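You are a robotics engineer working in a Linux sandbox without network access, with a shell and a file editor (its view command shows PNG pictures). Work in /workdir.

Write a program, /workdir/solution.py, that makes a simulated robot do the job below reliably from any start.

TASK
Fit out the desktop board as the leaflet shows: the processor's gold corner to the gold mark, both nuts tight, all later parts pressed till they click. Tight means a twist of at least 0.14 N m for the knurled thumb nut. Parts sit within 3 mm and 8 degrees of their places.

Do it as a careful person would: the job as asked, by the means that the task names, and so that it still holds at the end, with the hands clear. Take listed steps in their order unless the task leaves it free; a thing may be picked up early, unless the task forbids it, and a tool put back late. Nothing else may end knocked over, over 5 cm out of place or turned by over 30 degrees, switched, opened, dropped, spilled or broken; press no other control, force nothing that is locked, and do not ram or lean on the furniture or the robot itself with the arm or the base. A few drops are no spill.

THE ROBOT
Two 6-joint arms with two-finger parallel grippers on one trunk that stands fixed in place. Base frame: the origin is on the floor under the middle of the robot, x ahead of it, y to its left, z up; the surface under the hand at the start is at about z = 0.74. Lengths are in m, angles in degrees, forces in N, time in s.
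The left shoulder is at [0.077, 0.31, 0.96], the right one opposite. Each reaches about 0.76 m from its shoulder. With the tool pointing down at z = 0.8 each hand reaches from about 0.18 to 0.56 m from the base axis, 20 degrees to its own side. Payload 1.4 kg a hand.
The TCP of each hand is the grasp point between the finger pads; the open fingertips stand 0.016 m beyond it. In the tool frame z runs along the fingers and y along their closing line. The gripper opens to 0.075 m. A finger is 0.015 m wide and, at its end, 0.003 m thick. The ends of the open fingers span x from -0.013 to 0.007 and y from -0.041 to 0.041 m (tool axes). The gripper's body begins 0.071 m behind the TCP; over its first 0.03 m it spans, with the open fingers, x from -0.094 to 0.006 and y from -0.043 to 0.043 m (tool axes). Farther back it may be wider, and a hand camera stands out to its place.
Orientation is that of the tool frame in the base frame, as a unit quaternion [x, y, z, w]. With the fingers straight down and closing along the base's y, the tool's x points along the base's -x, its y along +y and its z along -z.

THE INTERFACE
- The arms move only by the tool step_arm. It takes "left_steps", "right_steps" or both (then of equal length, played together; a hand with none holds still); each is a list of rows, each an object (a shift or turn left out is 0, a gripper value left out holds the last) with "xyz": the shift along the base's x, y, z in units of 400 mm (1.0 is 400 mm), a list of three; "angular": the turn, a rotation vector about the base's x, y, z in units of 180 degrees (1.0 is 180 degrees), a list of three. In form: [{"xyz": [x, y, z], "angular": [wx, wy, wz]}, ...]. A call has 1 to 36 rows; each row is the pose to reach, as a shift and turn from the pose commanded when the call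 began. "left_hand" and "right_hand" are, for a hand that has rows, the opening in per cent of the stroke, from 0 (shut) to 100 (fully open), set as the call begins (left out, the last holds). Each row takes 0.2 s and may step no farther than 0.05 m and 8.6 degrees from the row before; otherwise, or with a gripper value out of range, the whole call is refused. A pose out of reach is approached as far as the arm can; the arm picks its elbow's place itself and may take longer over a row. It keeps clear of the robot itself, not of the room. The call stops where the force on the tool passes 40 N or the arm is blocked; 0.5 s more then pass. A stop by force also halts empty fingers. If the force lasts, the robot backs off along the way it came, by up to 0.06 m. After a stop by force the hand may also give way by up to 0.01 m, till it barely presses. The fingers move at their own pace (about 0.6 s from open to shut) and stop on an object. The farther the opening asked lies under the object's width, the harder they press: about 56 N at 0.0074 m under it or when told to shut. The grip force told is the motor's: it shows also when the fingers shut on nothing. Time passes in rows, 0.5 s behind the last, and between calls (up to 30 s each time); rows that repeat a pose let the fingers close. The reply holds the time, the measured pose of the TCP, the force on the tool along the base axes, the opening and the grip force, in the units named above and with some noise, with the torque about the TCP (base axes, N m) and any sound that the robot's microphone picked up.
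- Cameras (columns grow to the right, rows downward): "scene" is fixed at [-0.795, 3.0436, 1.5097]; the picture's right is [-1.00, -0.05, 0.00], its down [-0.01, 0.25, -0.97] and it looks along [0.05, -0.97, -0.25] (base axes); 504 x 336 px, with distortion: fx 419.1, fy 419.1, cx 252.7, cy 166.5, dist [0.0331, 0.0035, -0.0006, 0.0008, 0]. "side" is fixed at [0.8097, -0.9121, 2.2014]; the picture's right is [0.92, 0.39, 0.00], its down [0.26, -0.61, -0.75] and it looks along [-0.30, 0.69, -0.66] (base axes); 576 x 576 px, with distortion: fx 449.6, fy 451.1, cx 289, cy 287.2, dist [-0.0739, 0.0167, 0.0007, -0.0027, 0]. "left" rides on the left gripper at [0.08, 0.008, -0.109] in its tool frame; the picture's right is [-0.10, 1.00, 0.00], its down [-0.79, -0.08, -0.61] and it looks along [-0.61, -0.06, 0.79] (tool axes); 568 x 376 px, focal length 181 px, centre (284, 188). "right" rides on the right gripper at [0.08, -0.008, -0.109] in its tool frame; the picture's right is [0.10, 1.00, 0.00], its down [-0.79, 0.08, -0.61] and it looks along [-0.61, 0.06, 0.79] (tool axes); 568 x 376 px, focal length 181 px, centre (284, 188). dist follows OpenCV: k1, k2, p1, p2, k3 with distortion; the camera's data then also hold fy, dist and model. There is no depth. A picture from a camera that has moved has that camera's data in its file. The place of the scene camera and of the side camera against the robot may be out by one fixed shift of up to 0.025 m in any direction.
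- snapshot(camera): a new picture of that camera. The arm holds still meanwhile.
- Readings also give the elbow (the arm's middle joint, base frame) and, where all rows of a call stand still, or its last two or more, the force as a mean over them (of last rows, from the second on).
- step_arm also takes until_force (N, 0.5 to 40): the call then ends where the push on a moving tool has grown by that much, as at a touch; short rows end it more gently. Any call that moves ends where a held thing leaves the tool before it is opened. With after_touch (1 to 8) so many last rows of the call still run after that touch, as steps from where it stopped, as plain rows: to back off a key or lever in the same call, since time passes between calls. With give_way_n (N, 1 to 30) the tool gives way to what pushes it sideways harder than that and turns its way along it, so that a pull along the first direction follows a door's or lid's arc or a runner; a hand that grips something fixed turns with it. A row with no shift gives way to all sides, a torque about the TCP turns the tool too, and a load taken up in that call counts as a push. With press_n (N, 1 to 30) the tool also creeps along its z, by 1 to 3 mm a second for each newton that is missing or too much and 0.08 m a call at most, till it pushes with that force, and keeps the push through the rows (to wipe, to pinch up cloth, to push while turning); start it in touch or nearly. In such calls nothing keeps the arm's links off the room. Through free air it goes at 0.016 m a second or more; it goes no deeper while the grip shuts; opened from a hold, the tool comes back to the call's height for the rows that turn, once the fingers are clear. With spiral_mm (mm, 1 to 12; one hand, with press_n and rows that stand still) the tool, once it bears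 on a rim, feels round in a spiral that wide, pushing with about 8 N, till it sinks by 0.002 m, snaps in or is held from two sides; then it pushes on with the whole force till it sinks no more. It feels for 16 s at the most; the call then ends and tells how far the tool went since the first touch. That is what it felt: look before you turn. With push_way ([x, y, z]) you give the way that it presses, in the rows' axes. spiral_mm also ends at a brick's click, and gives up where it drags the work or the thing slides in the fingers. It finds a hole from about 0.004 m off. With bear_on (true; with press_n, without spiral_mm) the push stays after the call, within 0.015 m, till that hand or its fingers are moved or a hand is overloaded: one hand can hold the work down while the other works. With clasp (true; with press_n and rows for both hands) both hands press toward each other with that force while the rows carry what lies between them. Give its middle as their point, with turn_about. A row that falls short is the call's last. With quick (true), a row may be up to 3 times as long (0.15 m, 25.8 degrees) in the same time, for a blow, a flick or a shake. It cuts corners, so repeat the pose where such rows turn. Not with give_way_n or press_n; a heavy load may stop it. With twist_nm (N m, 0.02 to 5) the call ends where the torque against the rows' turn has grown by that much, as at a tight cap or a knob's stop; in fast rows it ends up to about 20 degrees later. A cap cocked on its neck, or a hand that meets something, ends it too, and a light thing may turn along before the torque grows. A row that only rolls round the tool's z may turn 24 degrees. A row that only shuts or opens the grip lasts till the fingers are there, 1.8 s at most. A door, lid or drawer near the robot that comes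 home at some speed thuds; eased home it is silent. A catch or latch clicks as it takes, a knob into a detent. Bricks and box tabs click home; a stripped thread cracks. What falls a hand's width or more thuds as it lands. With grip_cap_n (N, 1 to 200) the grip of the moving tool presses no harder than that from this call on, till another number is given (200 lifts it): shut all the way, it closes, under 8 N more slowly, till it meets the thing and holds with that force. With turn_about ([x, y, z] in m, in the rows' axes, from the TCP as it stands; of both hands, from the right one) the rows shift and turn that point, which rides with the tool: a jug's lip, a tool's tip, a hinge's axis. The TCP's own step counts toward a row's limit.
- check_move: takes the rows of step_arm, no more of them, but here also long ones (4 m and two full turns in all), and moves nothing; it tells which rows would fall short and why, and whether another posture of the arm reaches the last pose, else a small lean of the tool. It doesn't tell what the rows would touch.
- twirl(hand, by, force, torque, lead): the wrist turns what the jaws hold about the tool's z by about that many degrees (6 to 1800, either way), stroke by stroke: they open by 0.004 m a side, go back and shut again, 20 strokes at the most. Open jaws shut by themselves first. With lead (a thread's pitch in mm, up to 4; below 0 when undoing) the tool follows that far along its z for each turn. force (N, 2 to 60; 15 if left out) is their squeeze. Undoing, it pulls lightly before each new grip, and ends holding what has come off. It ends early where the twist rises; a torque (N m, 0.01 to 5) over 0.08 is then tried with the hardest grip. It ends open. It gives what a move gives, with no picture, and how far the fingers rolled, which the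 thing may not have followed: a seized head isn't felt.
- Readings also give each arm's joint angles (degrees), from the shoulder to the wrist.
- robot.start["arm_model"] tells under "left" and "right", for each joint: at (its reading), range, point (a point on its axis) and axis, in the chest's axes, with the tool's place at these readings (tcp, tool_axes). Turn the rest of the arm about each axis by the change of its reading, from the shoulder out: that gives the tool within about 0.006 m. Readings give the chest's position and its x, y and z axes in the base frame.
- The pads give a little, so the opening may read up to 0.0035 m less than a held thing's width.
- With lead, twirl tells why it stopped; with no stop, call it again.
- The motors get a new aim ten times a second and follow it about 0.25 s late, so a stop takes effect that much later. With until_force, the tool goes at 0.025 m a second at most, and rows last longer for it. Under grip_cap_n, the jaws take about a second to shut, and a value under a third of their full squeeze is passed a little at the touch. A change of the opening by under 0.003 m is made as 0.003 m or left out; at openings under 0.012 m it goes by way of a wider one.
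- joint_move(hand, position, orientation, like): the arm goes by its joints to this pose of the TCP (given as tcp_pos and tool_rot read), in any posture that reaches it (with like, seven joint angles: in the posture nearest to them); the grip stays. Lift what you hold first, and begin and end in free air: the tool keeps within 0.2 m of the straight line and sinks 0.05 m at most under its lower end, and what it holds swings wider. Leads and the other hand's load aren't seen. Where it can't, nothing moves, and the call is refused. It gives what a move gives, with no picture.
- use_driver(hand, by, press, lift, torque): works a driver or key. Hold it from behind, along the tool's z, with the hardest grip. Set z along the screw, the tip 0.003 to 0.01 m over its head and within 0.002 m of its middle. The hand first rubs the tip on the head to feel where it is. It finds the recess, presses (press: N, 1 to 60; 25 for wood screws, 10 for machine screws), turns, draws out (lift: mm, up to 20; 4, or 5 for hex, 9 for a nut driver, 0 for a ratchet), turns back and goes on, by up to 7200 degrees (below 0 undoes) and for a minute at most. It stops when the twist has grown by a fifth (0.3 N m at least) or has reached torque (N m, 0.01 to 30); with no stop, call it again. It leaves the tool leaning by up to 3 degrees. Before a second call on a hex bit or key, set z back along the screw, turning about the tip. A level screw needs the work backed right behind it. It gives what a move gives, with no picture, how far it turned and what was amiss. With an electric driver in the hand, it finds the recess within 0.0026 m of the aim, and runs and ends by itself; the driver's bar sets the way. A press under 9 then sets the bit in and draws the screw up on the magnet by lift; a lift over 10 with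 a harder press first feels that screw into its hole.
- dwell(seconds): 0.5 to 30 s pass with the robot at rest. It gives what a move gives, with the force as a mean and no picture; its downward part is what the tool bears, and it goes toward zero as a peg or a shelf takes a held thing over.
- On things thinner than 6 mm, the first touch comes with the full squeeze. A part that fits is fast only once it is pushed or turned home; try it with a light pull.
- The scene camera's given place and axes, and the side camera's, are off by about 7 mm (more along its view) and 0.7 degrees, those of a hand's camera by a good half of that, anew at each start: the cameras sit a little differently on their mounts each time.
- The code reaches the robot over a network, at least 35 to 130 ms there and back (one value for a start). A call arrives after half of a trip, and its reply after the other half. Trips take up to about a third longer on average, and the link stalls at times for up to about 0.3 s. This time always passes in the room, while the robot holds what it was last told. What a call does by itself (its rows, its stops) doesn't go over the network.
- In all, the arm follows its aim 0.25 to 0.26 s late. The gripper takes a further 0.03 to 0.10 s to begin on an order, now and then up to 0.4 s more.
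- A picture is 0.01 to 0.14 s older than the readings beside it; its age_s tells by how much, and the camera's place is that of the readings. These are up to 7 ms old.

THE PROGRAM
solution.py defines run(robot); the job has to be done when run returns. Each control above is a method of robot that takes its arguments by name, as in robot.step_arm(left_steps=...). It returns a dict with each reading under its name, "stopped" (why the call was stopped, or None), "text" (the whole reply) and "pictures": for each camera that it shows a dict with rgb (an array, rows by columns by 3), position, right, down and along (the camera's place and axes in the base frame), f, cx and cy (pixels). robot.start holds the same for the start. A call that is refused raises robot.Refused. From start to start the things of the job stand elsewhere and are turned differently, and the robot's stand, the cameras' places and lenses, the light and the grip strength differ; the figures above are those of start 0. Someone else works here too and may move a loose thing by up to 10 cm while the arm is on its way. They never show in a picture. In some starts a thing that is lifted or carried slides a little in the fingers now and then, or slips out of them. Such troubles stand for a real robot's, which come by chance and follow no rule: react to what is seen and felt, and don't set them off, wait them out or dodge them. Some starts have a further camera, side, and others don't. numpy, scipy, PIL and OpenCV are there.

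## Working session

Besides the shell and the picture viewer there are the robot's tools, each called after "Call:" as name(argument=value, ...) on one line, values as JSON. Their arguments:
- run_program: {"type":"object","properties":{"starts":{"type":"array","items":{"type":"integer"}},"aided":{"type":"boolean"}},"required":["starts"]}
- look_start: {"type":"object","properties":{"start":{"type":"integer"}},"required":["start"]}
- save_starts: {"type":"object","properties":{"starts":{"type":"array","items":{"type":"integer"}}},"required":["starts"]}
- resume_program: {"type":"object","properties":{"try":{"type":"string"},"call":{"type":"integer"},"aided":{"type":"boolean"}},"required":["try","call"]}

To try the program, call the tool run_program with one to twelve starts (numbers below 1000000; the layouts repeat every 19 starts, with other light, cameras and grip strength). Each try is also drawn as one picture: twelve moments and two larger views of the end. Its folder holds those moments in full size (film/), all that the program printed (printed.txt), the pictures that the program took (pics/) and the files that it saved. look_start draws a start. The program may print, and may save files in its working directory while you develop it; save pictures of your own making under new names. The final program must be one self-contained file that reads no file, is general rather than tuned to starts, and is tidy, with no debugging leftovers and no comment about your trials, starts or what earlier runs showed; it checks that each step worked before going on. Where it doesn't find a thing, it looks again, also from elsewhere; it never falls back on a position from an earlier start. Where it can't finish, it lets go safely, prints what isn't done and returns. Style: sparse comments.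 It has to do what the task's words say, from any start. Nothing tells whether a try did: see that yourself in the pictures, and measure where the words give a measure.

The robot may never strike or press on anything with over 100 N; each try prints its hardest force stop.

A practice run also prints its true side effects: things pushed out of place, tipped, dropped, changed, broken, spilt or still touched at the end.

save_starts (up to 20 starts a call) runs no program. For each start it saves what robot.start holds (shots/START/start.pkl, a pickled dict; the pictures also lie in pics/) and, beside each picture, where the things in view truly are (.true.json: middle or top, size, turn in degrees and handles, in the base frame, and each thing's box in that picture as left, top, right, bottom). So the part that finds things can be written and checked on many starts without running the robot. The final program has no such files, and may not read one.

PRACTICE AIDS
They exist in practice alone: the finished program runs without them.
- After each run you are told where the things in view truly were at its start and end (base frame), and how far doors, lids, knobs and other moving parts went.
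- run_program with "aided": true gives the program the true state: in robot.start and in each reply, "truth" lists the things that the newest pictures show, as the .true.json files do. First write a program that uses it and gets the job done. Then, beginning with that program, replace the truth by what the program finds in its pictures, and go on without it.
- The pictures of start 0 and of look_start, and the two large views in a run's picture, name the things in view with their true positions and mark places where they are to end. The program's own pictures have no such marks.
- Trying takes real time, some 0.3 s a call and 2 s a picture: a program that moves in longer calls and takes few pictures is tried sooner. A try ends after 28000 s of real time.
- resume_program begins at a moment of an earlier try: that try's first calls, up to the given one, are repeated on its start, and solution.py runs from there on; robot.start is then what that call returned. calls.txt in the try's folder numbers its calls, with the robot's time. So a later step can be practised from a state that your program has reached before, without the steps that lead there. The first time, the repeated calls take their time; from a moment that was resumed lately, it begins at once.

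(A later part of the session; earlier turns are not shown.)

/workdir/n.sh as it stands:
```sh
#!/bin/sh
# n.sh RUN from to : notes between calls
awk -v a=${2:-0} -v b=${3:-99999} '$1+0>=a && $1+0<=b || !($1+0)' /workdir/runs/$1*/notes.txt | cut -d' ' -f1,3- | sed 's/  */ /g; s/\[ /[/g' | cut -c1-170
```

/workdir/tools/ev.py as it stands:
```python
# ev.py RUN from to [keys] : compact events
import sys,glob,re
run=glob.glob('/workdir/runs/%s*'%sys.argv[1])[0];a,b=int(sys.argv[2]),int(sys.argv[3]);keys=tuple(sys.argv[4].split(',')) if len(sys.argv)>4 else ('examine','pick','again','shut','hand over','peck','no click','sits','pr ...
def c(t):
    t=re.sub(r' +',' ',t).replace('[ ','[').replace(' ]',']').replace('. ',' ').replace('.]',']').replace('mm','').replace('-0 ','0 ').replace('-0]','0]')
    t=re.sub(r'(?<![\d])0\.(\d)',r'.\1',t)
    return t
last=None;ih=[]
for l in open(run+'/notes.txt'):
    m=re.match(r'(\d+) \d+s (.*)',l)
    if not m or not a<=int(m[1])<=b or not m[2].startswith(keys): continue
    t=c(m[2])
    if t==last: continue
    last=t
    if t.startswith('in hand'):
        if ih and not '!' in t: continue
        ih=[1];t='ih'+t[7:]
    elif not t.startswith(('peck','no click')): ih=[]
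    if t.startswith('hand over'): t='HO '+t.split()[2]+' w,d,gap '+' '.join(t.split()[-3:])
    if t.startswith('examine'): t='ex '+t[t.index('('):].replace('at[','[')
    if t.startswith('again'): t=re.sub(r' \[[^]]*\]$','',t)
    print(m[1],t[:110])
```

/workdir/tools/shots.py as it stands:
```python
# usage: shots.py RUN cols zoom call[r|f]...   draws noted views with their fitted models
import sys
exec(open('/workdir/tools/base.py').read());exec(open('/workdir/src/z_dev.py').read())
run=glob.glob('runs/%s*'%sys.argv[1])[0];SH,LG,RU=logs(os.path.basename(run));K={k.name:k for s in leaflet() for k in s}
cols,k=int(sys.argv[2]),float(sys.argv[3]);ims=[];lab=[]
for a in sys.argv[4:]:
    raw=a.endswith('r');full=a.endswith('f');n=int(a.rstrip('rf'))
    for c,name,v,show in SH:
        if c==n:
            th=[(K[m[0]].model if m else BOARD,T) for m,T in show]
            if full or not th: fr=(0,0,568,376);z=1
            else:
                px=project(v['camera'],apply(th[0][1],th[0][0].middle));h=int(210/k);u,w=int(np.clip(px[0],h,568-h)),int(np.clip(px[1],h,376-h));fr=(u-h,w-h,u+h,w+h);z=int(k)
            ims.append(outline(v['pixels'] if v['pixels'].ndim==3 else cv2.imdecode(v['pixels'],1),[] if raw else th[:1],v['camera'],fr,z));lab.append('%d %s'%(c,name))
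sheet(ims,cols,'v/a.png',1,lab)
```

```bash
cd /workdir; cat src/z_dev.py | cut -c1-220 | sed -n 1,125p; python3 tools/ev.py 041_start59 120 200 | head -40
```

```text
import pickle, time, os, traceback, resource
np.set_printoptions(precision=2, suppress=True, linewidth=170)
class Budget(BaseException): pass
BEGAN = time.time(); LIMIT = []; LOG = []; NOW = [0, 0]; SHOTS = []
class Spy:
    def __init__(s, robot, n=0): s._r, s.start, s.Refused, s.n = robot, robot.start, robot.Refused, n
    def __getattr__(s, name):
        def call(**kw):
            s.n += 1
            if LIMIT and s.n > LIMIT[0]: LIMIT.clear(); s.n -= 1; raise Budget()
            r = getattr(s._r, name)(**kw)
            if name == 'snapshot': TRUTH[:] = (lambda t: t['things'] if isinstance(t, dict) else t)(r.get('truth') or [])
            NOW[:] = s.n, r.get('t', NOW[1])
            t = ' | '.join(x for x in extra(r).split(' | ') if 'allow a turn' not in x and 'so far' not in x).replace('; the commanded pose is now the measured one','') if name != 'snapshot' else ''
            if t: note('!!', t[:300])
            LOG.append((s.n, name, {k: v for k, v in kw.items() if 'steps' not in k}, {k: v for k, v in r.items() if k != 'pictures'}))
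            return r
        return call
    def __reduce__(s): return (int, (s.n,))
def extra(r):
    return ' | '.join(l for l in r['text'].split('\n') if not re.match(r'(t:|chest|(left|right)[_ ](tcp_pos|tool_rot|ft_|grip_w|finger_f|joint|elbow|mean))', l))
def plain(o): return {k: v for k, v in o.__dict__.items()}
import sys,types
def _register():
    m=sys.modules['sol']=types.ModuleType('sol');m.__dict__.update(globals())
    for c in list(globals().values()):
        if isinstance(c,type) and c.__module__==__name__: c.__module__='sol'
        if isinstance(c,types.FunctionType) and c.__module__==__name__: c.__module__='sol'
def dump(o,name): _register();pickle.dump(o,open(name,'wb'))
class _Load(pickle.Unpickler):
    def find_class(s,m,n): return globals()[n] if m in('sol','__main__') and n in globals() else super().find_class(m,n)
def undump(name): _register();return _Load(open(name,'rb')).load()
def mmdeg(d): return np.r_[d[:3]*1e3,d[3:]/DEG]

def fmt(a):
    if isinstance(a,list) and a and isinstance(a[0],float): return ' '.join('%.1f'%x for x in a)+';'
    if isinstance(a,(list,tuple)): return '('+' '.join(fmt(x) for x in a)+')'
    if isinstance(a,np.ndarray):
        if a.shape==(4,4): return 'at%s z%s y%s'%((a[:3,3]*1e3).round().astype(int),a[:3,2].round(2),a[:3,1].round(2))
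        if a.shape==(6,) and a.dtype.kind=='i': return ''.join('+' if x>0 else '-' for x in a)
        if a.shape==(6,): return str(mmdeg(a).round(1))
        return str((a*1e3).round(1))+'mm' if a.dtype.kind=='f' and abs(a).max()<.09 else str(a.round(2))
    if isinstance(a,(float,np.floating)): return '%.1fmm'%(a*1e3) if 0<abs(a)<.09 else '%.2f'%a if abs(a)<20 else '%.0f'%a
    return str(a)
RUNS=[];TRUTH=[]
NAMES={'processor':'processor','socket frame':'frame','cooler':'finned','thumb nut':'nut','fan':'cooler fan','memory stick':'memory','start button':'start','security module':'secur'}
def err(part,T):
    th=TRUTH
    if not th: return ''
    m=apply(T,part.model.middle);th=[t for t in th if NAMES.get(part.kind.name,part.kind.name) in t['name']]
    if not th: return 'E?'
    t=min(th,key=lambda t:norm(m-t['centre']))
    return 'E(%.0f %.0f %.0f t%.0f/%.0f)'%(*(m-t['centre'])*1e3,np.arccos(np.clip(T[2,2],-1,1))/DEG,t['tilt'])
def note(*a,view=None,show=()):
    if a[0]=='run': return RUNS.append(a[1:]+(NOW[0],))
    open('notes.txt','a').write('%d %.0fs '%tuple(NOW)+' '.join(fmt(x) for x in a)+'\n')
    if view is not None: SHOTS.append((NOW[0],a[0],dict(plain(view),hand=None,backdrop=None,strange=None,blocked=None,pixels=cv2.imencode('.jpg',view.pixels,[1,94,cv2.IMWRITE_JPEG_SAMPLING_FACTOR,cv2.IMWRITE_JPEG_SAMPLIN
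JOB=[]
def save(job,name='state',logs=True):
    lib=job.library;job.library={};sc=job.scene
    if sc:
        for v in sc.views: v.backdrop=v.strange=None
        keep=sc.views,sc.floor;sc.floor=None
        if name!='after_survey': sc.views=[]
    dump(job,name+'.pkl');job.library=lib
    if sc: sc.views,sc.floor=keep
    if SHOTS or LOG: dump((SHOTS,LOG,RUNS),'log_%05d.pkl'%NOW[0]);SHOTS.clear();LOG.clear();RUNS.clear()
    note('saved',name,'cpu %.0f'%time.process_time(),'rss %d'%(resource.getrusage(0).ru_maxrss>>10))
def logs(run,a=0,b=99999):
    import glob
    out=[[],[],[]];first=0
    for f in sorted(glob.glob(glob.glob('/workdir/runs/%s*'%run)[0]+'/log_*.pkl')):
        last=int(f[-9:-4])
        if last>=a and first<=b:
            for o,x in zip(out,undump(f)): o+=x
        first=last
    return out
def resume(robot,path):
    KINDS=leaflet();job=undump(path);spy=Spy(robot,job.hands['left'].robot);JOB[:]=[job]
    for h in job.hands.values(): h.robot=spy
    for k in job.kinds:
        new=[n for st in KINDS for n in st if n.name==k.name][0];k.__dict__.update(new.__dict__)
    for p in job.scene.parts: p.model=p.kind.model
    job.scene.floor=Terrain([(BOARD,job.scene.board)]+job.scene.pads)
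    for h in job.hands.values(): h.__dict__.setdefault('adrift',False)
    return job
def begin(robot):
    job=Job(Spy(robot));JOB[:]=[job];return job
def shot(view,name): cv2.imwrite(name+'.png',view.pixels[::-1,::-1,::-1])

def guard(job,f):
    import traceback
    try: f()
    except Exception as e: note('EXC',traceback.format_exc()[-500:] if not isinstance(e,Stuck) else repr(e));print('EXC',repr(e)[:200],NOW)
    save(job)
def nth(job,name,k):
    kind=[q for q in job.kinds if q.name==name][0];return [p for p in job.scene.parts if p.kind is kind][k]

def whole(job,names=None,skip=(),budget=210,minutes=85):
    res=[]
    for step in job.steps:
        parts=[p for p in job.scene.parts if p.kind in step]
        for part in parts+parts[:1]*bool(step[0].stop):
            kind=part.kind;k=[p for p in parts if p.kind is kind].index(part)
            if names and not any(kind.name.startswith(n) for n in names) and part.state!='seated':
                job.scene.walls.append((kind.model,job.scene.board@part.seat));continue
            if part.fast or kind.name in skip or time.time()>BEGAN+minutes*60: continue
            note('=====',kind.name,k);t=NOW[0];LIMIT[:]=[t+budget+(160 if kind.stop else 0)]
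            try: job.fit_part(part)
            except (Exception,Budget) as e: note('EXC',traceback.format_exc()[-600:] if not isinstance(e,(Stuck,Budget)) else repr(e))
            LIMIT.clear();ok=part.fast or job.waits(part);res.append('%s:%d'%(kind.name[:4] if ok else kind.name[:4].upper(),NOW[0]-t))
            if not ok:
                note('FAILED',kind.name)
                for h in job.hands.values():
                    if h.part is not None:
                        try: h.glide(shifted(h.tool,.02*Z));job.lay_down(h)
                        except Exception as e:
                            note('DROPPED',repr(e))
                            if h.part is not None: h.part.lose(None);h.part=None
                            h.grip(.075)
                if kind.name=='cooler': skip=skip+('thumb nut','fan')
                if kind.name=='thumb nut': skip=skip+('thumb nut',)
            save(job,'after_'+kind.name.replace(' ','_')+str(k or ''),False)
    job.withdraw();note('RESULT',' '.join(res));print(' '.join(res));save(job)
122 ih .68/.78/1.0 [-1.8 .5 .6 -1.5 1.1 .7]
129 ih .68/.77/1.0! [-.8 .2 .5 -.6 4.1 1.1]
137 peck -1.5 [-.3 -.4 .8 .4 -1.5 -.4] 2.9 E(-1 -1 2 t2/2)
143 !! stopped in row 6 (left hand): the arm was blocked
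148 ih .64/.68/.9 [-.6 0 -.3 -.2 -2.4 .3]
148 no click None [.3 -.2 1.4 .8 -2.1 -.2] 3.5 E(0 -1 1 t2/2)
152 sits .75/.87/1.0 [-.3 0 1.2 .4 .1 .2] E(-1 -1 2 t0/0)
160 !! heard: snap
164 pressed left at[566 16 788] z[.44 -.25 -.86] y[.49 .87 0] True
167 ex ((.55 .84 .88) (.56 .67 .72) (.51 .27 .67) (.48 .39 .80)) [632 -398 746] z[.35 -.94 .01] y[-.93 -.35 -.09] 
167 pick long heat sink right at[630 -411 759] z[.47 .17 -.87] y[-.35 .94 -.01] 24.0 40.0 15.9
170 again .79/.88/1.0! [3.5 3.3 .5 -1.7 3.7 -.3] E(3 0 0 t89/90)
173 again .86/.90/1.0! [4 1.9 .6 -1.2 4.7 -.2] E(3 -1 0 t90/90)
176 again .81/.89/1.0! [4.3 1.3 .2 -1.8 4.2 -.9] E(3 -2 0 t89/90)
178 shut 23.1 [24] 57
180 ih .85/.77/1.0 [-.7 .2 0 0 .7 -.1]
182 HO right w,d,gap 56.0 24.0 [8.8]
184 again .50/.82/.9 [-3.7 -4.4 -3.6 -.9 .1 1.4] E(0 -2 0 t13/12)
186 shut 55.3 [56] 57
190 ih .29/.61/1.0 [-.2 .1 -.6 .3 -2.4 0]
```

```bash
cd /workdir; python3 tools/ev.py 041_start59 190 260 | head -24; python3 tools/shots.py 041_start59 4 5 167r 167 176r 176 184r 184 190r 190
```

```text
190 ih .29/.61/1.0 [-.2 .1 -.6 .3 -2.4 0]
208 peck 1.9 [-.8 .3 2 -.8 1.2 -.1] 3.7 E(-1 0 2 t1/3)
223 peck 4.0 [1.1 -.5 4.7 -.2 -.7 .1] 4.3 E(-1 -1 3 t1/2)
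244 peck 3.6 [1.8 -1 4.3 .2 -1.1 -.1] 4.2 E(-1 0 2 t1/1)
259 peck 4.0 [1 1.2 4.6 0 -2 .4] 5.0 E(-1 0 3 t2/1)
```

View /workdir/v/a.png

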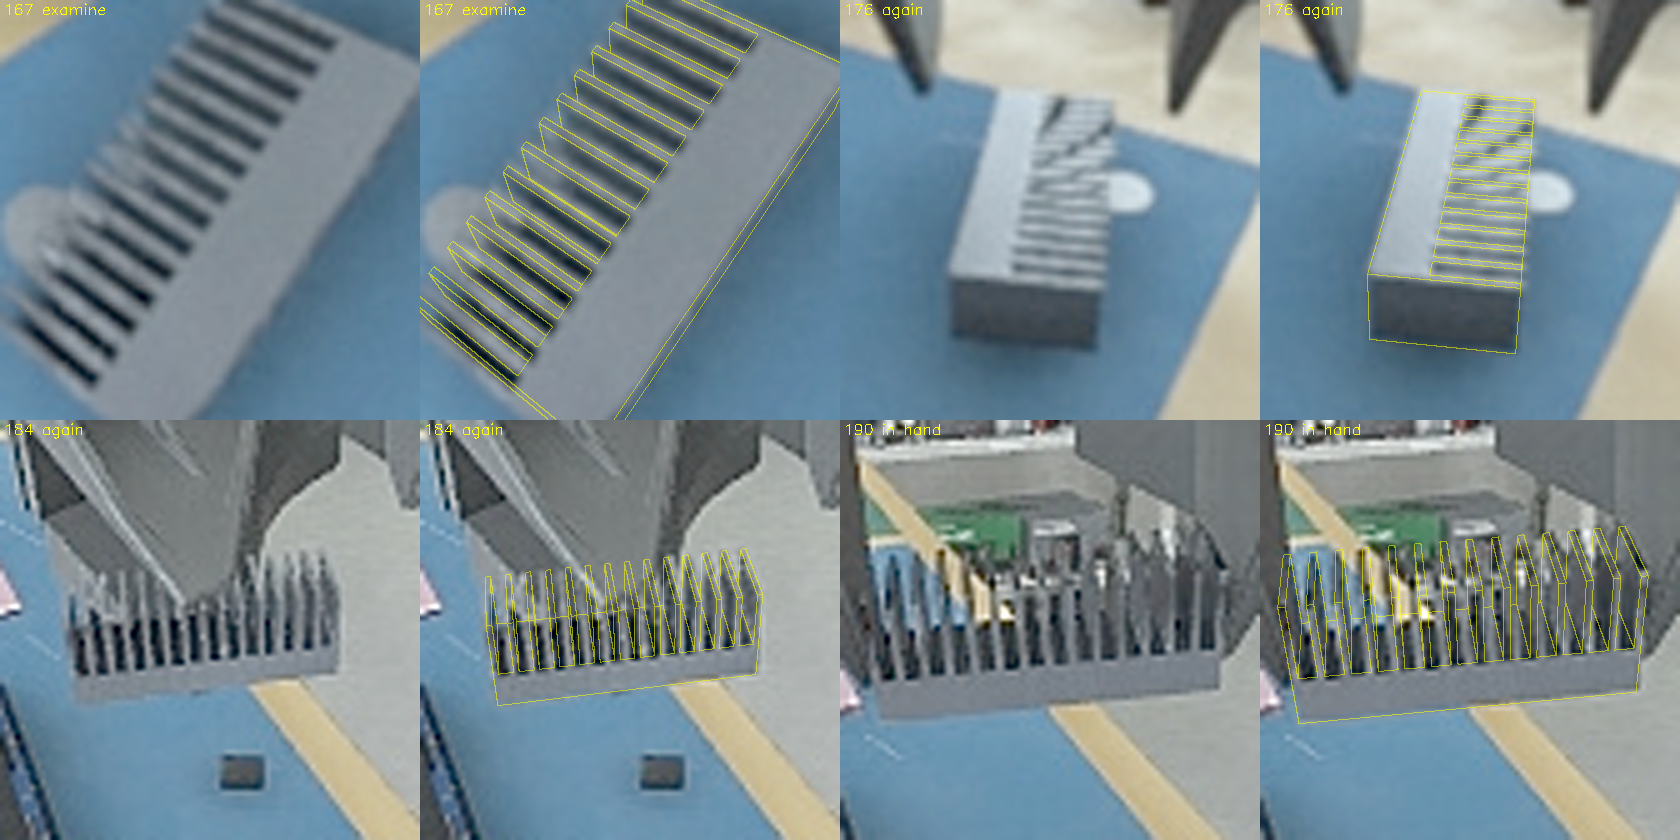

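```bash
cd /workdir; grep -l spiral *.py dev/*/*.py 2>/dev/null | head; grep -l "spiral" runs/*/calls.txt | head -20
```

```text
dev/old_t/t26.py
dev/old_t/x2.py
```

```bash
cd /workdir; cat src/f_arm.py
```

```text
# NOTES (dev only)
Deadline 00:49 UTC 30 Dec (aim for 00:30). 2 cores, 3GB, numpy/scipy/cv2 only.
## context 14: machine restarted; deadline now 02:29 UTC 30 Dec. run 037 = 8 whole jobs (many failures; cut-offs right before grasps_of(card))
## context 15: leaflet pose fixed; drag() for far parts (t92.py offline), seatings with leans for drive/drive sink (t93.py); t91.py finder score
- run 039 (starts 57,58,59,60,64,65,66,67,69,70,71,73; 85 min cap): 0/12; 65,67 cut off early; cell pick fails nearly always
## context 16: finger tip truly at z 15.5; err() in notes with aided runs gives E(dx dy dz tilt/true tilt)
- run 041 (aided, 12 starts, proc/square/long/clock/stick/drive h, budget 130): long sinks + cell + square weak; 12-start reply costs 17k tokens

# ---------------------------------------------------------------- driving the arms

FRICTION = DEG * np.array([[0.38, 0.485, 0.28, 0.75, 0.64, 0.66], [0, 0.091, 0.131, 0.29, 0, 0]])
SAG = -DEG * np.array([0, 0.016, 0.041, 0.15, 1, 0])
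STIFFNESS = np.array([66, 66, 66, 30, 9, 9.])


def friction(side, q):
    """The middle and the half width of the band of aims that leave the joints at rest."""
    load = weight_torque(side, q)
    return SAG * load, FRICTION[0] + FRICTION[1] * abs(load)


def read_pose(reply, side):
    return pose(Rotation.from_quat(reply[side + '_tool_rot']).as_matrix(), reply[side + '_tcp_pos'])


def nominal_mount(side):
    s = SIDE[side]
    axes = [[-0.0976 * s, -0.78687, -0.60936], [0.99523, -0.0769 * s, -0.0601 * s], [0.00043 * s, -0.61231, 0.79062]]
    return pose(Rotation.from_matrix(axes).as_matrix(), (0.08, 0.008 * s, -0.109))


def read_angles(reply, side):
    """The joint readings, sharpened by the finer reading of the tool's position."""
    a, s = np.array(reply[side + '_joint angles']) * DEG, SIDE[side]
    q = np.array([-s * a[0], a[1], a[3] - np.pi / 2, a[4], s * (a[5] - np.pi / 2), -s * a[6]])
    J = jacobian(side, q)[:3]
    return q + J.T @ np.linalg.solve(J @ J.T + 0.01 * np.eye(3), reply[side + '_tcp_pos'] - told_pose(side, q)[:3, 3])


class Arm:
    """One arm in the terms of its own readings: what it was told, and where it has got to."""

    BACKLASH = 0.15 * DEG

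    def __init__(self, robot, side):
        self.robot, self.side = robot, side
        self.q = self.aim = read_angles(robot.start, side)
        self.lag, self.clicks, self.other, self.adrift = np.zeros(6), 0, None, False
        self.read(robot.start)

    def take(self, reply, path=()):
        """Takes a reply. A click counts one up, and a pop, with which a part comes out again, one down."""
        for sounds in re.findall('heard:(.*)', reply['text']):
            self.clicks += len(re.findall('click|snap', sounds)) - sounds.count('pop')
        self.read(reply, path)
        self.other.read(reply)

    def read(self, reply, path=()):
        """Takes the readings. Which way each gear last turned is reckoned from the aims on the way."""
        q, last = read_angles(reply, self.side), self.q
        sag, band = friction(self.side, q)
        for aim in list(path) + [None]:
            now = q if aim is None else np.clip(last, aim - sag - band, aim - sag + band)
            if aim is None and len(path):
                now = np.where(abs(now - last) < 0.7 * DEG, np.where((now - last) * self.lag < 0, last, now), now)
            self.lag, last = np.clip(self.lag + (now - last) / self.BACKLASH, -1, 1), now
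        self.q, self.reply = q, reply
        self.opening, self.force = reply[self.side + '_grip_width'], np.array(reply[self.side + '_ft_force'])

    def ramp(self, start, goal, pace=1.0):
        """Joint angles from start to goal in steps that one row allows."""
        ends = fk(self.side, np.linspace(start, goal, 9))
        length = norm(np.diff(ends[:, :3, 3], axis=0)).max() / 0.042
        angle = norm(rotvec(ends[1:, :3, :3] @ ends[:-1, :3, :3].transpose(0, 2, 1))).max() / (7.5 * DEG)
        rows = max(1, int(np.ceil(8 * max(length, angle, abs(goal - start).max() / (8 * 9 * DEG)) / pace)))
        return list(np.linspace(start, goal, rows + 1)[1:])

    def play(self, path, opening=None, rest=2, **options):
        """Follows aims, and rests at the last so that the slow wrist arrives."""
        path = list(path) + [path[-1]] * rest
        for first in range(0, len(path), 36):
            part = np.array(path[first:first + 36])
            base = told_pose(self.side, self.aim)
            steps = [difference(T, base) for T in told_pose(self.side, part)]
            call = {self.side + '_steps': [{'xyz': list(s[:3] / 0.4), 'angular': list(s[3:] / np.pi)} for s in steps]}
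            if opening is not None:
                call[self.side + '_hand'] = float(np.clip(opening / 0.075 * 100, 0, 100))
            reply = self.robot.step_arm(**call, **options)
            self.take(reply, part)
            self.aim, self.peak = part[-1], self.force
            if 'out of reach' in reply['text']:
                reply['stopped'] = reply['stopped'] or 'out of reach'
            if reply['stopped']:
                self.other.stay()
            if reply['stopped'] or 'press_n' in options:
                self.stay()
                break
        return reply

    def stay(self):
        """Makes the present pose the commanded one, which is unknown after a press or a stop of either arm."""
        position, orientation, like = [self.reply[self.side + key] for key in ('_tcp_pos', '_tool_rot', '_joint angles')]
        self.aim, self.adrift = self.q, False
        try:
            self.take(self.robot.joint_move(hand=self.side, position=position, orientation=orientation, like=like))
        except self.robot.Refused:
            note('REFUSED stay')
            self.adrift = True

    def picture(self):
        shot = self.robot.snapshot(camera=self.side)['pictures'][self.side]
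        return View(self.side, shot['rgb'], self.q, self.lag, self.opening)
```

```bash
cd /workdir; ./n.sh 041_start59 190 224 | cut -c1-150 | head -50; python3 tools/shots.py 041_start59 4 5 207r 208r 207 208 222r 223r 222 223
```

```text
190 in hand 0.29/0.61/1.0 [-0.2 0.1 -0.6 0.3 -2.4 -0. ]
190 next [0.12] 0.12 False
191 watch at[387 -166 814] z[0.33 0.26 -0.91] y[0.14 0.94 0.32]
193 board 0.84 363 [0.6 -1.1 -0.1 -0.1 -0.1 -0. ]
193 board 0.82 356 [0.5 -0.8 -0.1 -0.1 -0.1 0. ]
194 board 0.81 351 [-0.2 2.3 1.3 0.1 -0.3 0.3]
194 in hand 0.34/0.73/1.0 [0.4 -0.3 -0.9 0.8 -1. 0.3]
194 in hand 0.34/0.73/1.0 [0.4 -0.3 -0.9 0.8 -1. 0.3]
194 watch at[371 -171 891] z[0.16 0.91 -0.37] y[-0.72 0.37 0.59]
197 board 0.86 374 [0.6 -1. -0. -0.2 -0.1 0. ]
197 board 0.85 368 [0.4 -0.9 -0.2 -0.2 -0. 0. ]
198 board 0.78 341 [2. -5.5 -5.5 -1.1 -0.1 -0.3]
198 in hand 0.38/0.78/1.0 [0.5 -0. -1.7 0.1 -2.2 -0.3]
198 in hand 0.38/0.78/1.0 [0.5 -0. -1.7 0.1 -2.2 -0.3]
199 line up [0.1 -1.7]mm 1.3mm
200 line up [1.1 0.7]mm 3.5mm
201 line up [0.5 0.3]mm 2.4mm
202 board 0.81 353 [1.3 0.7 -0.5 -0.2 -0. 0.3]
203 board 0.78 341 [2. -5.6 -5.1 -1. -0.1 -0.3]
203 in hand 0.38/0.76/1.0 [0.6 0.1 -1.7 -0. -1.1 -0.9]
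203 in hand 0.38/0.76/1.0 [0.6 0.1 -1.7 -0. -1.1 -0.9]
203 line up [-0.5 -0.7]mm 2.6mm
207 board 0.80 349 [-2.1 -0.6 -3.8 0.1 0.3 -0.1]
208 board 0.79 346 [2.2 -5.5 -5.1 -0.9 -0.1 -0.4]
208 in hand 0.33/0.74/1.0 [1. 0.1 -1.6 0.8 -0.8 -0.6]
208 in hand 0.33/0.74/1.0 [1. 0.1 -1.6 0.8 -0.8 -0.6]
208 peck 1.9mm [-0.8 0.3 2. -0.8 1.2 -0.1] 3.7mm E(-1 0 2 t1/3)
211 line up [-1.5 0.6]mm 4.2mm
212 line up [-0.2 -1. ]mm 4.0mm
213 board 0.81 353 [1. 0.4 -0.4 -0.2 -0. 0.2]
214 board 0.78 337 [1.9 -5.1 -4.7 -0.9 -0.1 -0.3]
214 in hand 0.44/0.78/1.0 [0.8 -0. -1.7 -0.1 -0.9 -0.7]
214 in hand 0.44/0.78/1.0 [0.8 -0. -1.7 -0.1 -0.9 -0.7]
214 line up [0.3 -0.9]mm 4.0mm
215 line up [0.4 1.3]mm 5.4mm
216 line up [0.4 0.4]mm 4.0mm
217 board 0.81 351 [1. 0.7 -0.4 -0.2 -0. 0.2]
218 board 0.80 350 [1.9 -5.2 -4.7 -1. -0.2 -0.3]
218 in hand 0.42/0.77/1.0 [0.8 -0. -1.7 -0.2 -1.4 -0.6]
218 in hand 0.42/0.77/1.0 [0.8 -0. -1.7 -0.2 -1.4 -0.6]
218 line up [0.3 0.2]mm 4.0mm
222 board 0.82 358 [-1.3 0.6 -4.1 0. 0.4 0. ]
223 board 0.76 331 [2.2 -5.1 -4.6 -0.9 -0.2 -0.3]
223 in hand 0.34/0.78/1.0 [0.8 -0. -1.9 -0. -1.5 -0.8]
223 in hand 0.34/0.78/1.0 [0.8 -0. -1.9 -0. -1.5 -0.8]
223 peck 4.0mm [1.1 -0.5 4.7 -0.2 -0.7 0.1] 4.3mm E(-1 -1 3 t1/2)
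```

View /workdir/v/a.png

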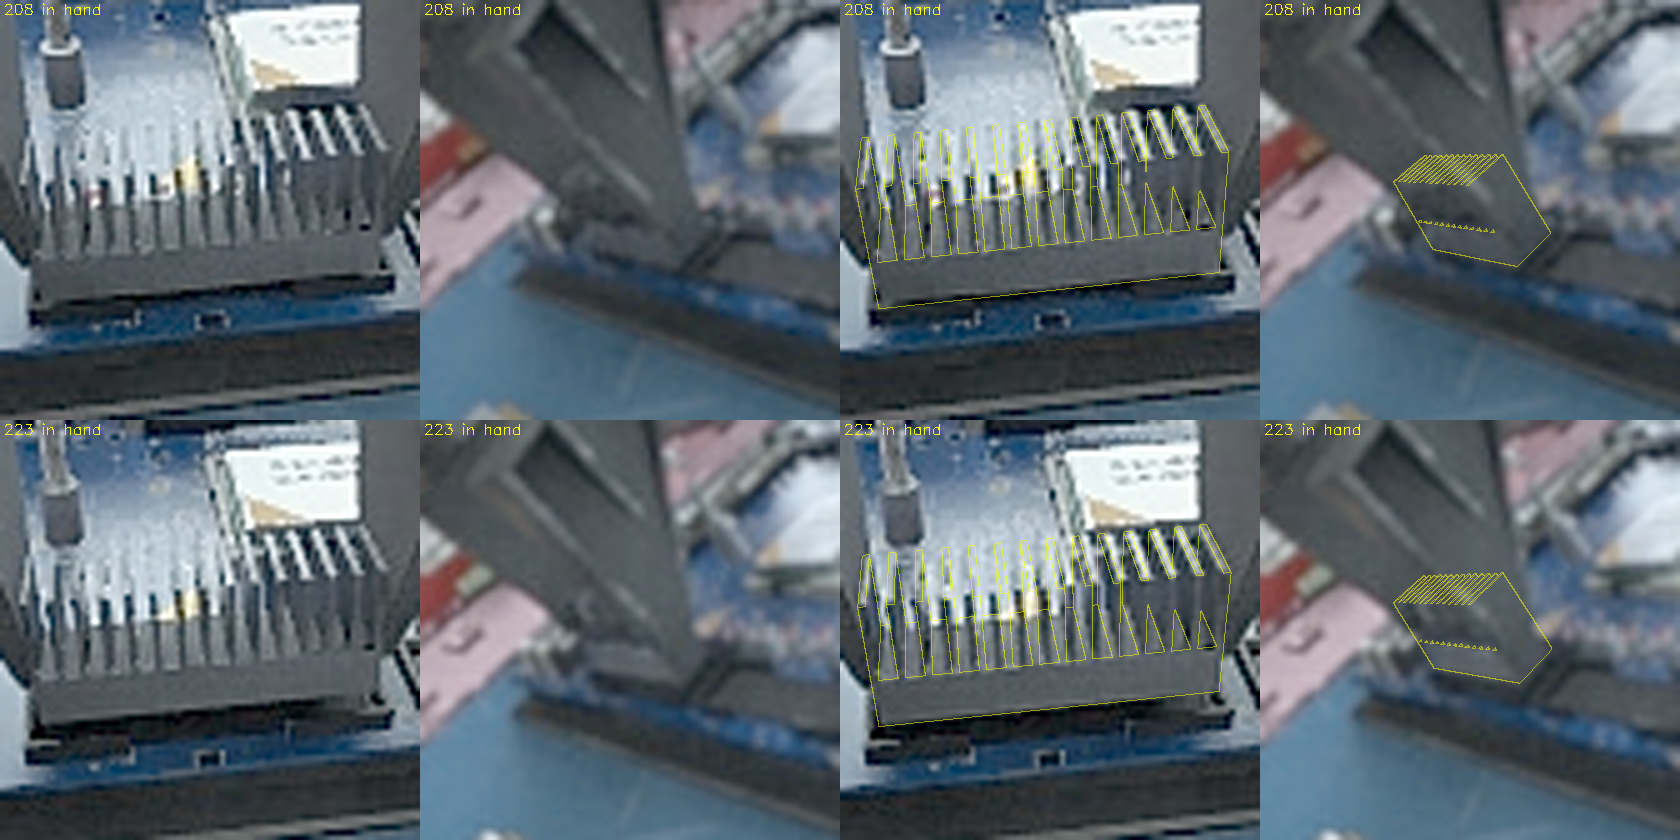

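```bash
cd /workdir; cat > t98.py <<'E'
import glob,re,collections
out=collections.defaultdict(list)
for f in sorted(glob.glob('runs/0[34][0-9]_*/notes.txt')):
    if f[5:8]<'037': continue
    kind=None;ev=[];rel=False;heard=False;pk=None
    for l in open(f):
        t=l.split(' ',2)[2] if l[0].isdigit() and l.count(' ')>1 else ''
        if t.startswith('====='): kind=t[6:-3];rel=False;heard=False
        if t.startswith('line up'): rel=False;heard=False;last='10'
        if t.startswith('peck'): last='p'
        if t.startswith('sits'): rel=True;last='8'
        if 'heard' in t and 'snap' in t:
            heard=True;out[kind].append(('R' if rel else '')+last)
        elif t.startswith(('push','shove')):
            if heard and out[kind]: out[kind][-1]=('R' if rel else '')+t.split()[1];heard=False
            last=t.split()[1]
for k,v in out.items(): print(k,dict(sorted(collections.Counter(v).items())))
E
python3 t98.py; cat tools/pecks.py | head -30; cat t86.py; cat tools/off.py; cat tools/dev.py
```

```text
fan {'16': 3, '22': 6, '28': 2, 'R22': 1, 'p': 1}
long heat sink {'10': 2, '16': 9, '22': 13, '28': 5, 'R22': 3, 'R28': 1, 'p': 1}
clock cell {'10': 4, '16': 7, '22': 1}
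drive heat sink {'10': 2, '16': 8, '22': 8, '28': 1, 'R16': 1, 'R22': 2}
memory stick {'10': 5, '16': 3, '22': 10, '28': 6, 'R16': 1}
security module {'10': 1, '16': 3, '22': 1, '28': 1, 'R16': 1}
start button {'10': 1, '16': 3, '22': 2, '28': 3}
square heat sink {'10': 3, '16': 8, '22': 2, '28': 1, 'R16': 5, 'R22': 4, 'R28': 1}
buzzer {'10': 1, '16': 1, '22': 3, 'R16': 1}
network card {'10': 1, '22': 3, '28': 2}
stick drive {'28': 1, 'R16': 13, 'R22': 7, 'R28': 1}
video card {'R28': 1, 'R35': 1}
wireless module {'10': 6}
# pecks.py RUNPREFIX : geometry at pecks
exec(open('/workdir/tools/dev.py').read())
import sys
K={k.name:k for st in leaflet() for k in st}
def dense():
    z,b,i,o=np.array(((15.6,-7,.05,2),)+FINGER[1:])[::-1].T;P=[]
    for l in np.r_[15.6:-62:-1]:
        for x in np.linspace(np.interp(l,z,b),5.5,14):
            for y in(np.interp(l,z,i),np.interp(l,z,o)): P+=[(x,s*y,l,0) for s in(1,-1)]
    return np.array(P)*MM
D=dense()
def gap(P,solids):
    d=np.array([(P@s.normals.T-s.offsets).max(1) for s in solids]);k=np.unravel_index(d.argmin(),d.shape);return d.min(),k
class Solid2:
    def __init__(s,a,T): s.normals=a.normals;s.offsets=a.offsets+a.normals@T[:3,3]
HS=[s for s in BOARD.solids if s.hard]
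for run in sorted(glob.glob('runs/%s*'%sys.argv[1])):
    L=[re.match(r'(\d+) \d+s (.*)',l) for l in open(run+'/notes.txt')];L=[(int(m[1]),m[2]) for m in L if m]
    S=logs(run[5:])[0];cur=None;n=0
    for i,(c,t) in enumerate(L):
        if t.startswith('====='): name=t[6:-2];idx=int(t[-1]);n=0
        if t.startswith('pick'): n=0
        if not t.startswith('peck') or not any(name.startswith(a) for a in sys.argv[2:]): continue
        n+=1
        sh=[s for s in S if s[0]==c and s[1]=='in hand']
        if not sh or n>4: continue
        v=sh[0][2];T=sh[0][3][0][1];nums=[np.array(x.split(),float) for x in re.findall(r'\[([^]]*)\]',t)];miss=nums[1]
        seat=K[name].seats[idx];tool=v['tool']
        # part pose in board frame
        R=rotmat(miss[3:]*DEG);best=None
exec(open('/workdir/tools/off.py').read())
def note(*a,**k): pass
names=sys.argv[2].split(',') if len(sys.argv)>2 else None
for s in eval(sys.argv[1]):
    job=layout(s);job.grasps=grasps_cached;out=[]
    for part in job.scene.parts:
        if not names or part.kind.name.startswith(tuple(names)):
            pl=job.planner(part);e=min(x.min() for x in pl.ends.values());res=[]
            b=Planner.best
            def best(s_,st):
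                r=b(s_,st);res.append(r);raise Done
            Planner.best=best
            try: part.T is None or job.pick(part,pl)
            except Done: pass
            Planner.best=b
            out.append('%s %.0f/%s'%(part.kind.name[:4],e,'?' if not res else '%.0f'%res[0].cost+'h'*(res[0].taker is not None)))
        part.T=job.scene.board@part.seat;part.state='seated'
    print(s,(job.scene.board[:2,3]*1e3).round().astype(int),' '.join(out),flush=True)
print('rss',resource.getrusage(0).ru_maxrss>>10)
exec(open('/workdir/tools/dev.py').read())
def layout(s):
    f='data/job%d.pkl'%s
    if not os.path.exists(f):
        job=job_of('037_start39','after_processor');cal,V=data(s);job.cal=cal
        job.steps=leaflet();job.kinds=[k for st in job.steps for k in st]
        for h in job.hands.values(): h.cal=cal;h.q=h.aim=h.parking;h.part=None
        job.scene=Scene(cal.board,job.kinds,V);job.scene.find([p for p in job.scene.parts if p.state=='loose'],V)
        job.scene.floor=None;job.scene.views=[];job.library={};dump(job,f)
    return resume(NoRobot(),f)
class Done(Exception): pass
GR={}
def grasps_cached(kind):
    if kind.name not in GR: GR[kind.name]=grasps_of(kind)
    g=GR[kind.name];return Grasps(g.G,g.width,g.cost.copy(),g.play)
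exec(open('/workdir/tools/base.py').read());exec(open('/workdir/src/z_dev.py').read())
def note(*a,view=None,show=()):
    if a[0]!='run': print(' '.join(fmt(x) for x in a))
class NoRobot:
    start=None;Refused=Exception
def job_of(run,name='state'): return resume(NoRobot(),glob.glob('runs/%s*'%run)[0]+'/%s.pkl'%name)
def put(hand,T,opening=None):
    hand.q=hand.aim=hand.cal.readings(hand.side,T)
    if opening is not None: hand.opening=opening
def synth(job,camera,extra=()):
    th=job.scene.around()+list(extra)
    for h in job.hands.values():
        th+=[(fingers(h.opening),h.tool),(palm(h.opening),h.tool)]+([(h.part.model,h.load)] if h.part else [])
    th=[(m,T) for m,T in th if apply(inv(camera)@T,m.corners)[:,2].min()>0.003 or m is BOARD]
    c,f,n,o=render(th,camera,(0,0,568,376),1);c[0]=MAT
    return np.clip(c[f],0,255).astype(np.uint8)[::-1,::-1].copy()
```

```bash
cd /workdir; for s in 59 60 64 70; do echo == $s; a=$(grep -n "===== clock" runs/041_start$s/notes.txt | head -1 | cut -d: -f2 | cut -d' ' -f1); python3 tools/ev.py 041_start$s $a $((a+32)) examine,pad,pick,again,shut,arrive,STUCK,refind | head -12; done
```

```text
== 59
439 ex ((.51 .47 1)) [553 187 746] z[.04 -.01 1] y[-.03 1 .01] E(-1 0 1 t2/0)
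442 ex ((.47 .51 1)) [555 186 745] z[-.03 .02 1] y[-.06 1 -.02] E(0 -1 0 t2/0)
447 pad [.4 -.7 .9 0 0 0]
449 ex ((.40 .58 1)) [554 189 746] z[0 0 1] y[-.01 1 0] E(0 2 1 t0/0)
453 ex ((.48 .37 1)) [554 187 747] z[0 0 1] y[-.03 1 0] E(0 0 2 t0/0)
453 refind at[332 6 740] z[0 0 1] y[-.71 .71 0]
456 ex ((.56 .56 .26) (.56 .56 .26) (.56 .57 .26) (.56 .57 .26)) [319 -1 742] z[.69 .72 0] y[.72 -.69 0] E?
456 pick clock cell left at[324 4 756] z[.23 .25 -.94] y[.72 -.69 0] 20.1 36.1 8.0
459 again .57/.48/1.0 [-2.1 2 .2 0 0 0] E?
460 arrive [4.5 3.9 -8.5]
462 again .64/.47/1.0! [5.9 4.1 .2 -.3 -.2 -4.1] E?
463 arrive [2.6 4.5 -9.5]
== 60
386 ex ((.50 .55 1)) [539 138 747] z[-.04 0 1] y[.04 1 0] E(1 2 2 t2/19)
389 ex ((.39 .61 1)) [535 135 746] z[.11 .01 .99] y[.03 1 -.01] E(-2 -2 1 t6/19)
394 pad [.6 .2 .5 0 0 0]
396 ex ((.49 .59 1)) [540 137 748] z[-.07 .02 1] y[.03 1 -.02] E(1 1 3 t4/19)
399 ex ((.53 .63 1)) [535 135 746] z[.1 .03 .99] y[.04 1 -.03] E(-2 -2 1 t6/19)
399 pick clock cell left at[538 143 774] z[-.11 -.52 -.84] y[.99 -.04 -.1] 3.2 19.2 11.4
402 again .20/.60/.8 [1.4 .8 -.4 -.1 0 .1] E?
405 ex ((.43 .58 1)) [536 129 747] z[.1 .06 .99] y[.03 1 -.06] E(-1 -7 2 t7/19)
408 ex ((.47 .48 1)) [536 136 745] z[.1 .02 .99] y[.08 1 -.03] E(-1 -1 0 t6/19)
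413 pad [-.1 -.2 1.1 0 -.1 .3]
415 ex ((.45 .62 1)) [538 136 748] z[.02 .02 1] y[-.01 1 -.02] E(1 -1 3 t2/19)
== 64
385 ex ((.38 .53 1)) [543 90 746] z[-.07 -.03 1] y[-.08 1 .02] E(-1 -1 1 t4/0)
388 ex ((.48 .49 1)) [542 88 746] z[-.01 -.02 1] y[-.15 .99 .02] E(-1 -4 1 t2/0)
393 pad [-.5 -1.4 .5 0 -.1 .1]
395 ex ((.34 .44 1)) [541 90 747] z[0 0 1] y[-.05 1 0] E(-2 -1 2 t0/0)
398 ex ((.55 .62 1)) [544 91 747] z[-.08 -.05 1] y[-.1 .99 .04] E(0 -1 2 t5/0)
398 pick clock cell left at[541 99 771] z[.12 -.67 -.73] y[.99 .1 .08] 3.2 19.2 14.3
401 again .56/.67/1.0! [-.3 3.5 .6 1.1 -1.5 -.3] E(0 3 2 t7/0)
402 arrive [-1.4 -1.2 .7]
404 again .36/.52/1.0 [-.3 1.5 -.2 0 -.5 -1.4] E(0 1 1 t6/0)
405 arrive [-.5 -.4 0]
406 shut 2.1 [3.2] 55
== 70
421 ex ((.34 .56 1)) [592 129 746] z[0 0 1] y[0 1 0] E(0 0 1 t0/0)
424 ex ((.33 .57 1)) [592 129 745] z[0 .02 1] y[.02 1 -.02] E(0 0 0 t1/0)
429 pad [-2.1 .1 -.3 0 -.1 .1]
431 ex ((.43 .55 1)) [591 129 746] z[0 0 1] y[0 1 0] E(-1 0 1 t0/0)
434 ex ((.40 .62 1)) [593 130 744] z[.01 -.01 1] y[.01 1 .01] E(1 1 -1 t1/0)
434 refind at[403 72 740] z[0 0 1] y[.24 .97 0]
436 ex ((.73 .44 .66) (.54 .80 .50) (.54 .80 .50) (.54 .80 .50)) [404 72 740] z[0 0 1] y[.06 1 0] E(-188 -57 -5 t0
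436 pick clock cell right at[403 61 770] z[.01 .09 -1] y[-1 .06 0] 3.2 19.2 8.6
439 again .78/.73/.8! [6.4 -4.1 -.2 .1 .3 -2.2] E(-182 -62 -5 t0/0)
440 arrive [3.8 2.4 -2.5]
442 again .67/.89/.9 [4 .6 .1 0 -.1 .1] E(-184 -57 -5 t0/0)
443 arrive [2.3 2.3 -1.1]
```

```bash
cd /workdir; python3 tools/shots.py 041_start59 4 10 439r 439 442r 442; cp v/a.png v/b.png; python3 tools/shots.py 041_start70 4 10 421r 421 424r 424; python3 -c "
import cv2,numpy as np
a=cv2.imread('v/a.png');b=cv2.imread('v/b.png');cv2.imwrite('v/a.png',np.vstack([b,a]))"
```

```text
(no output)
```

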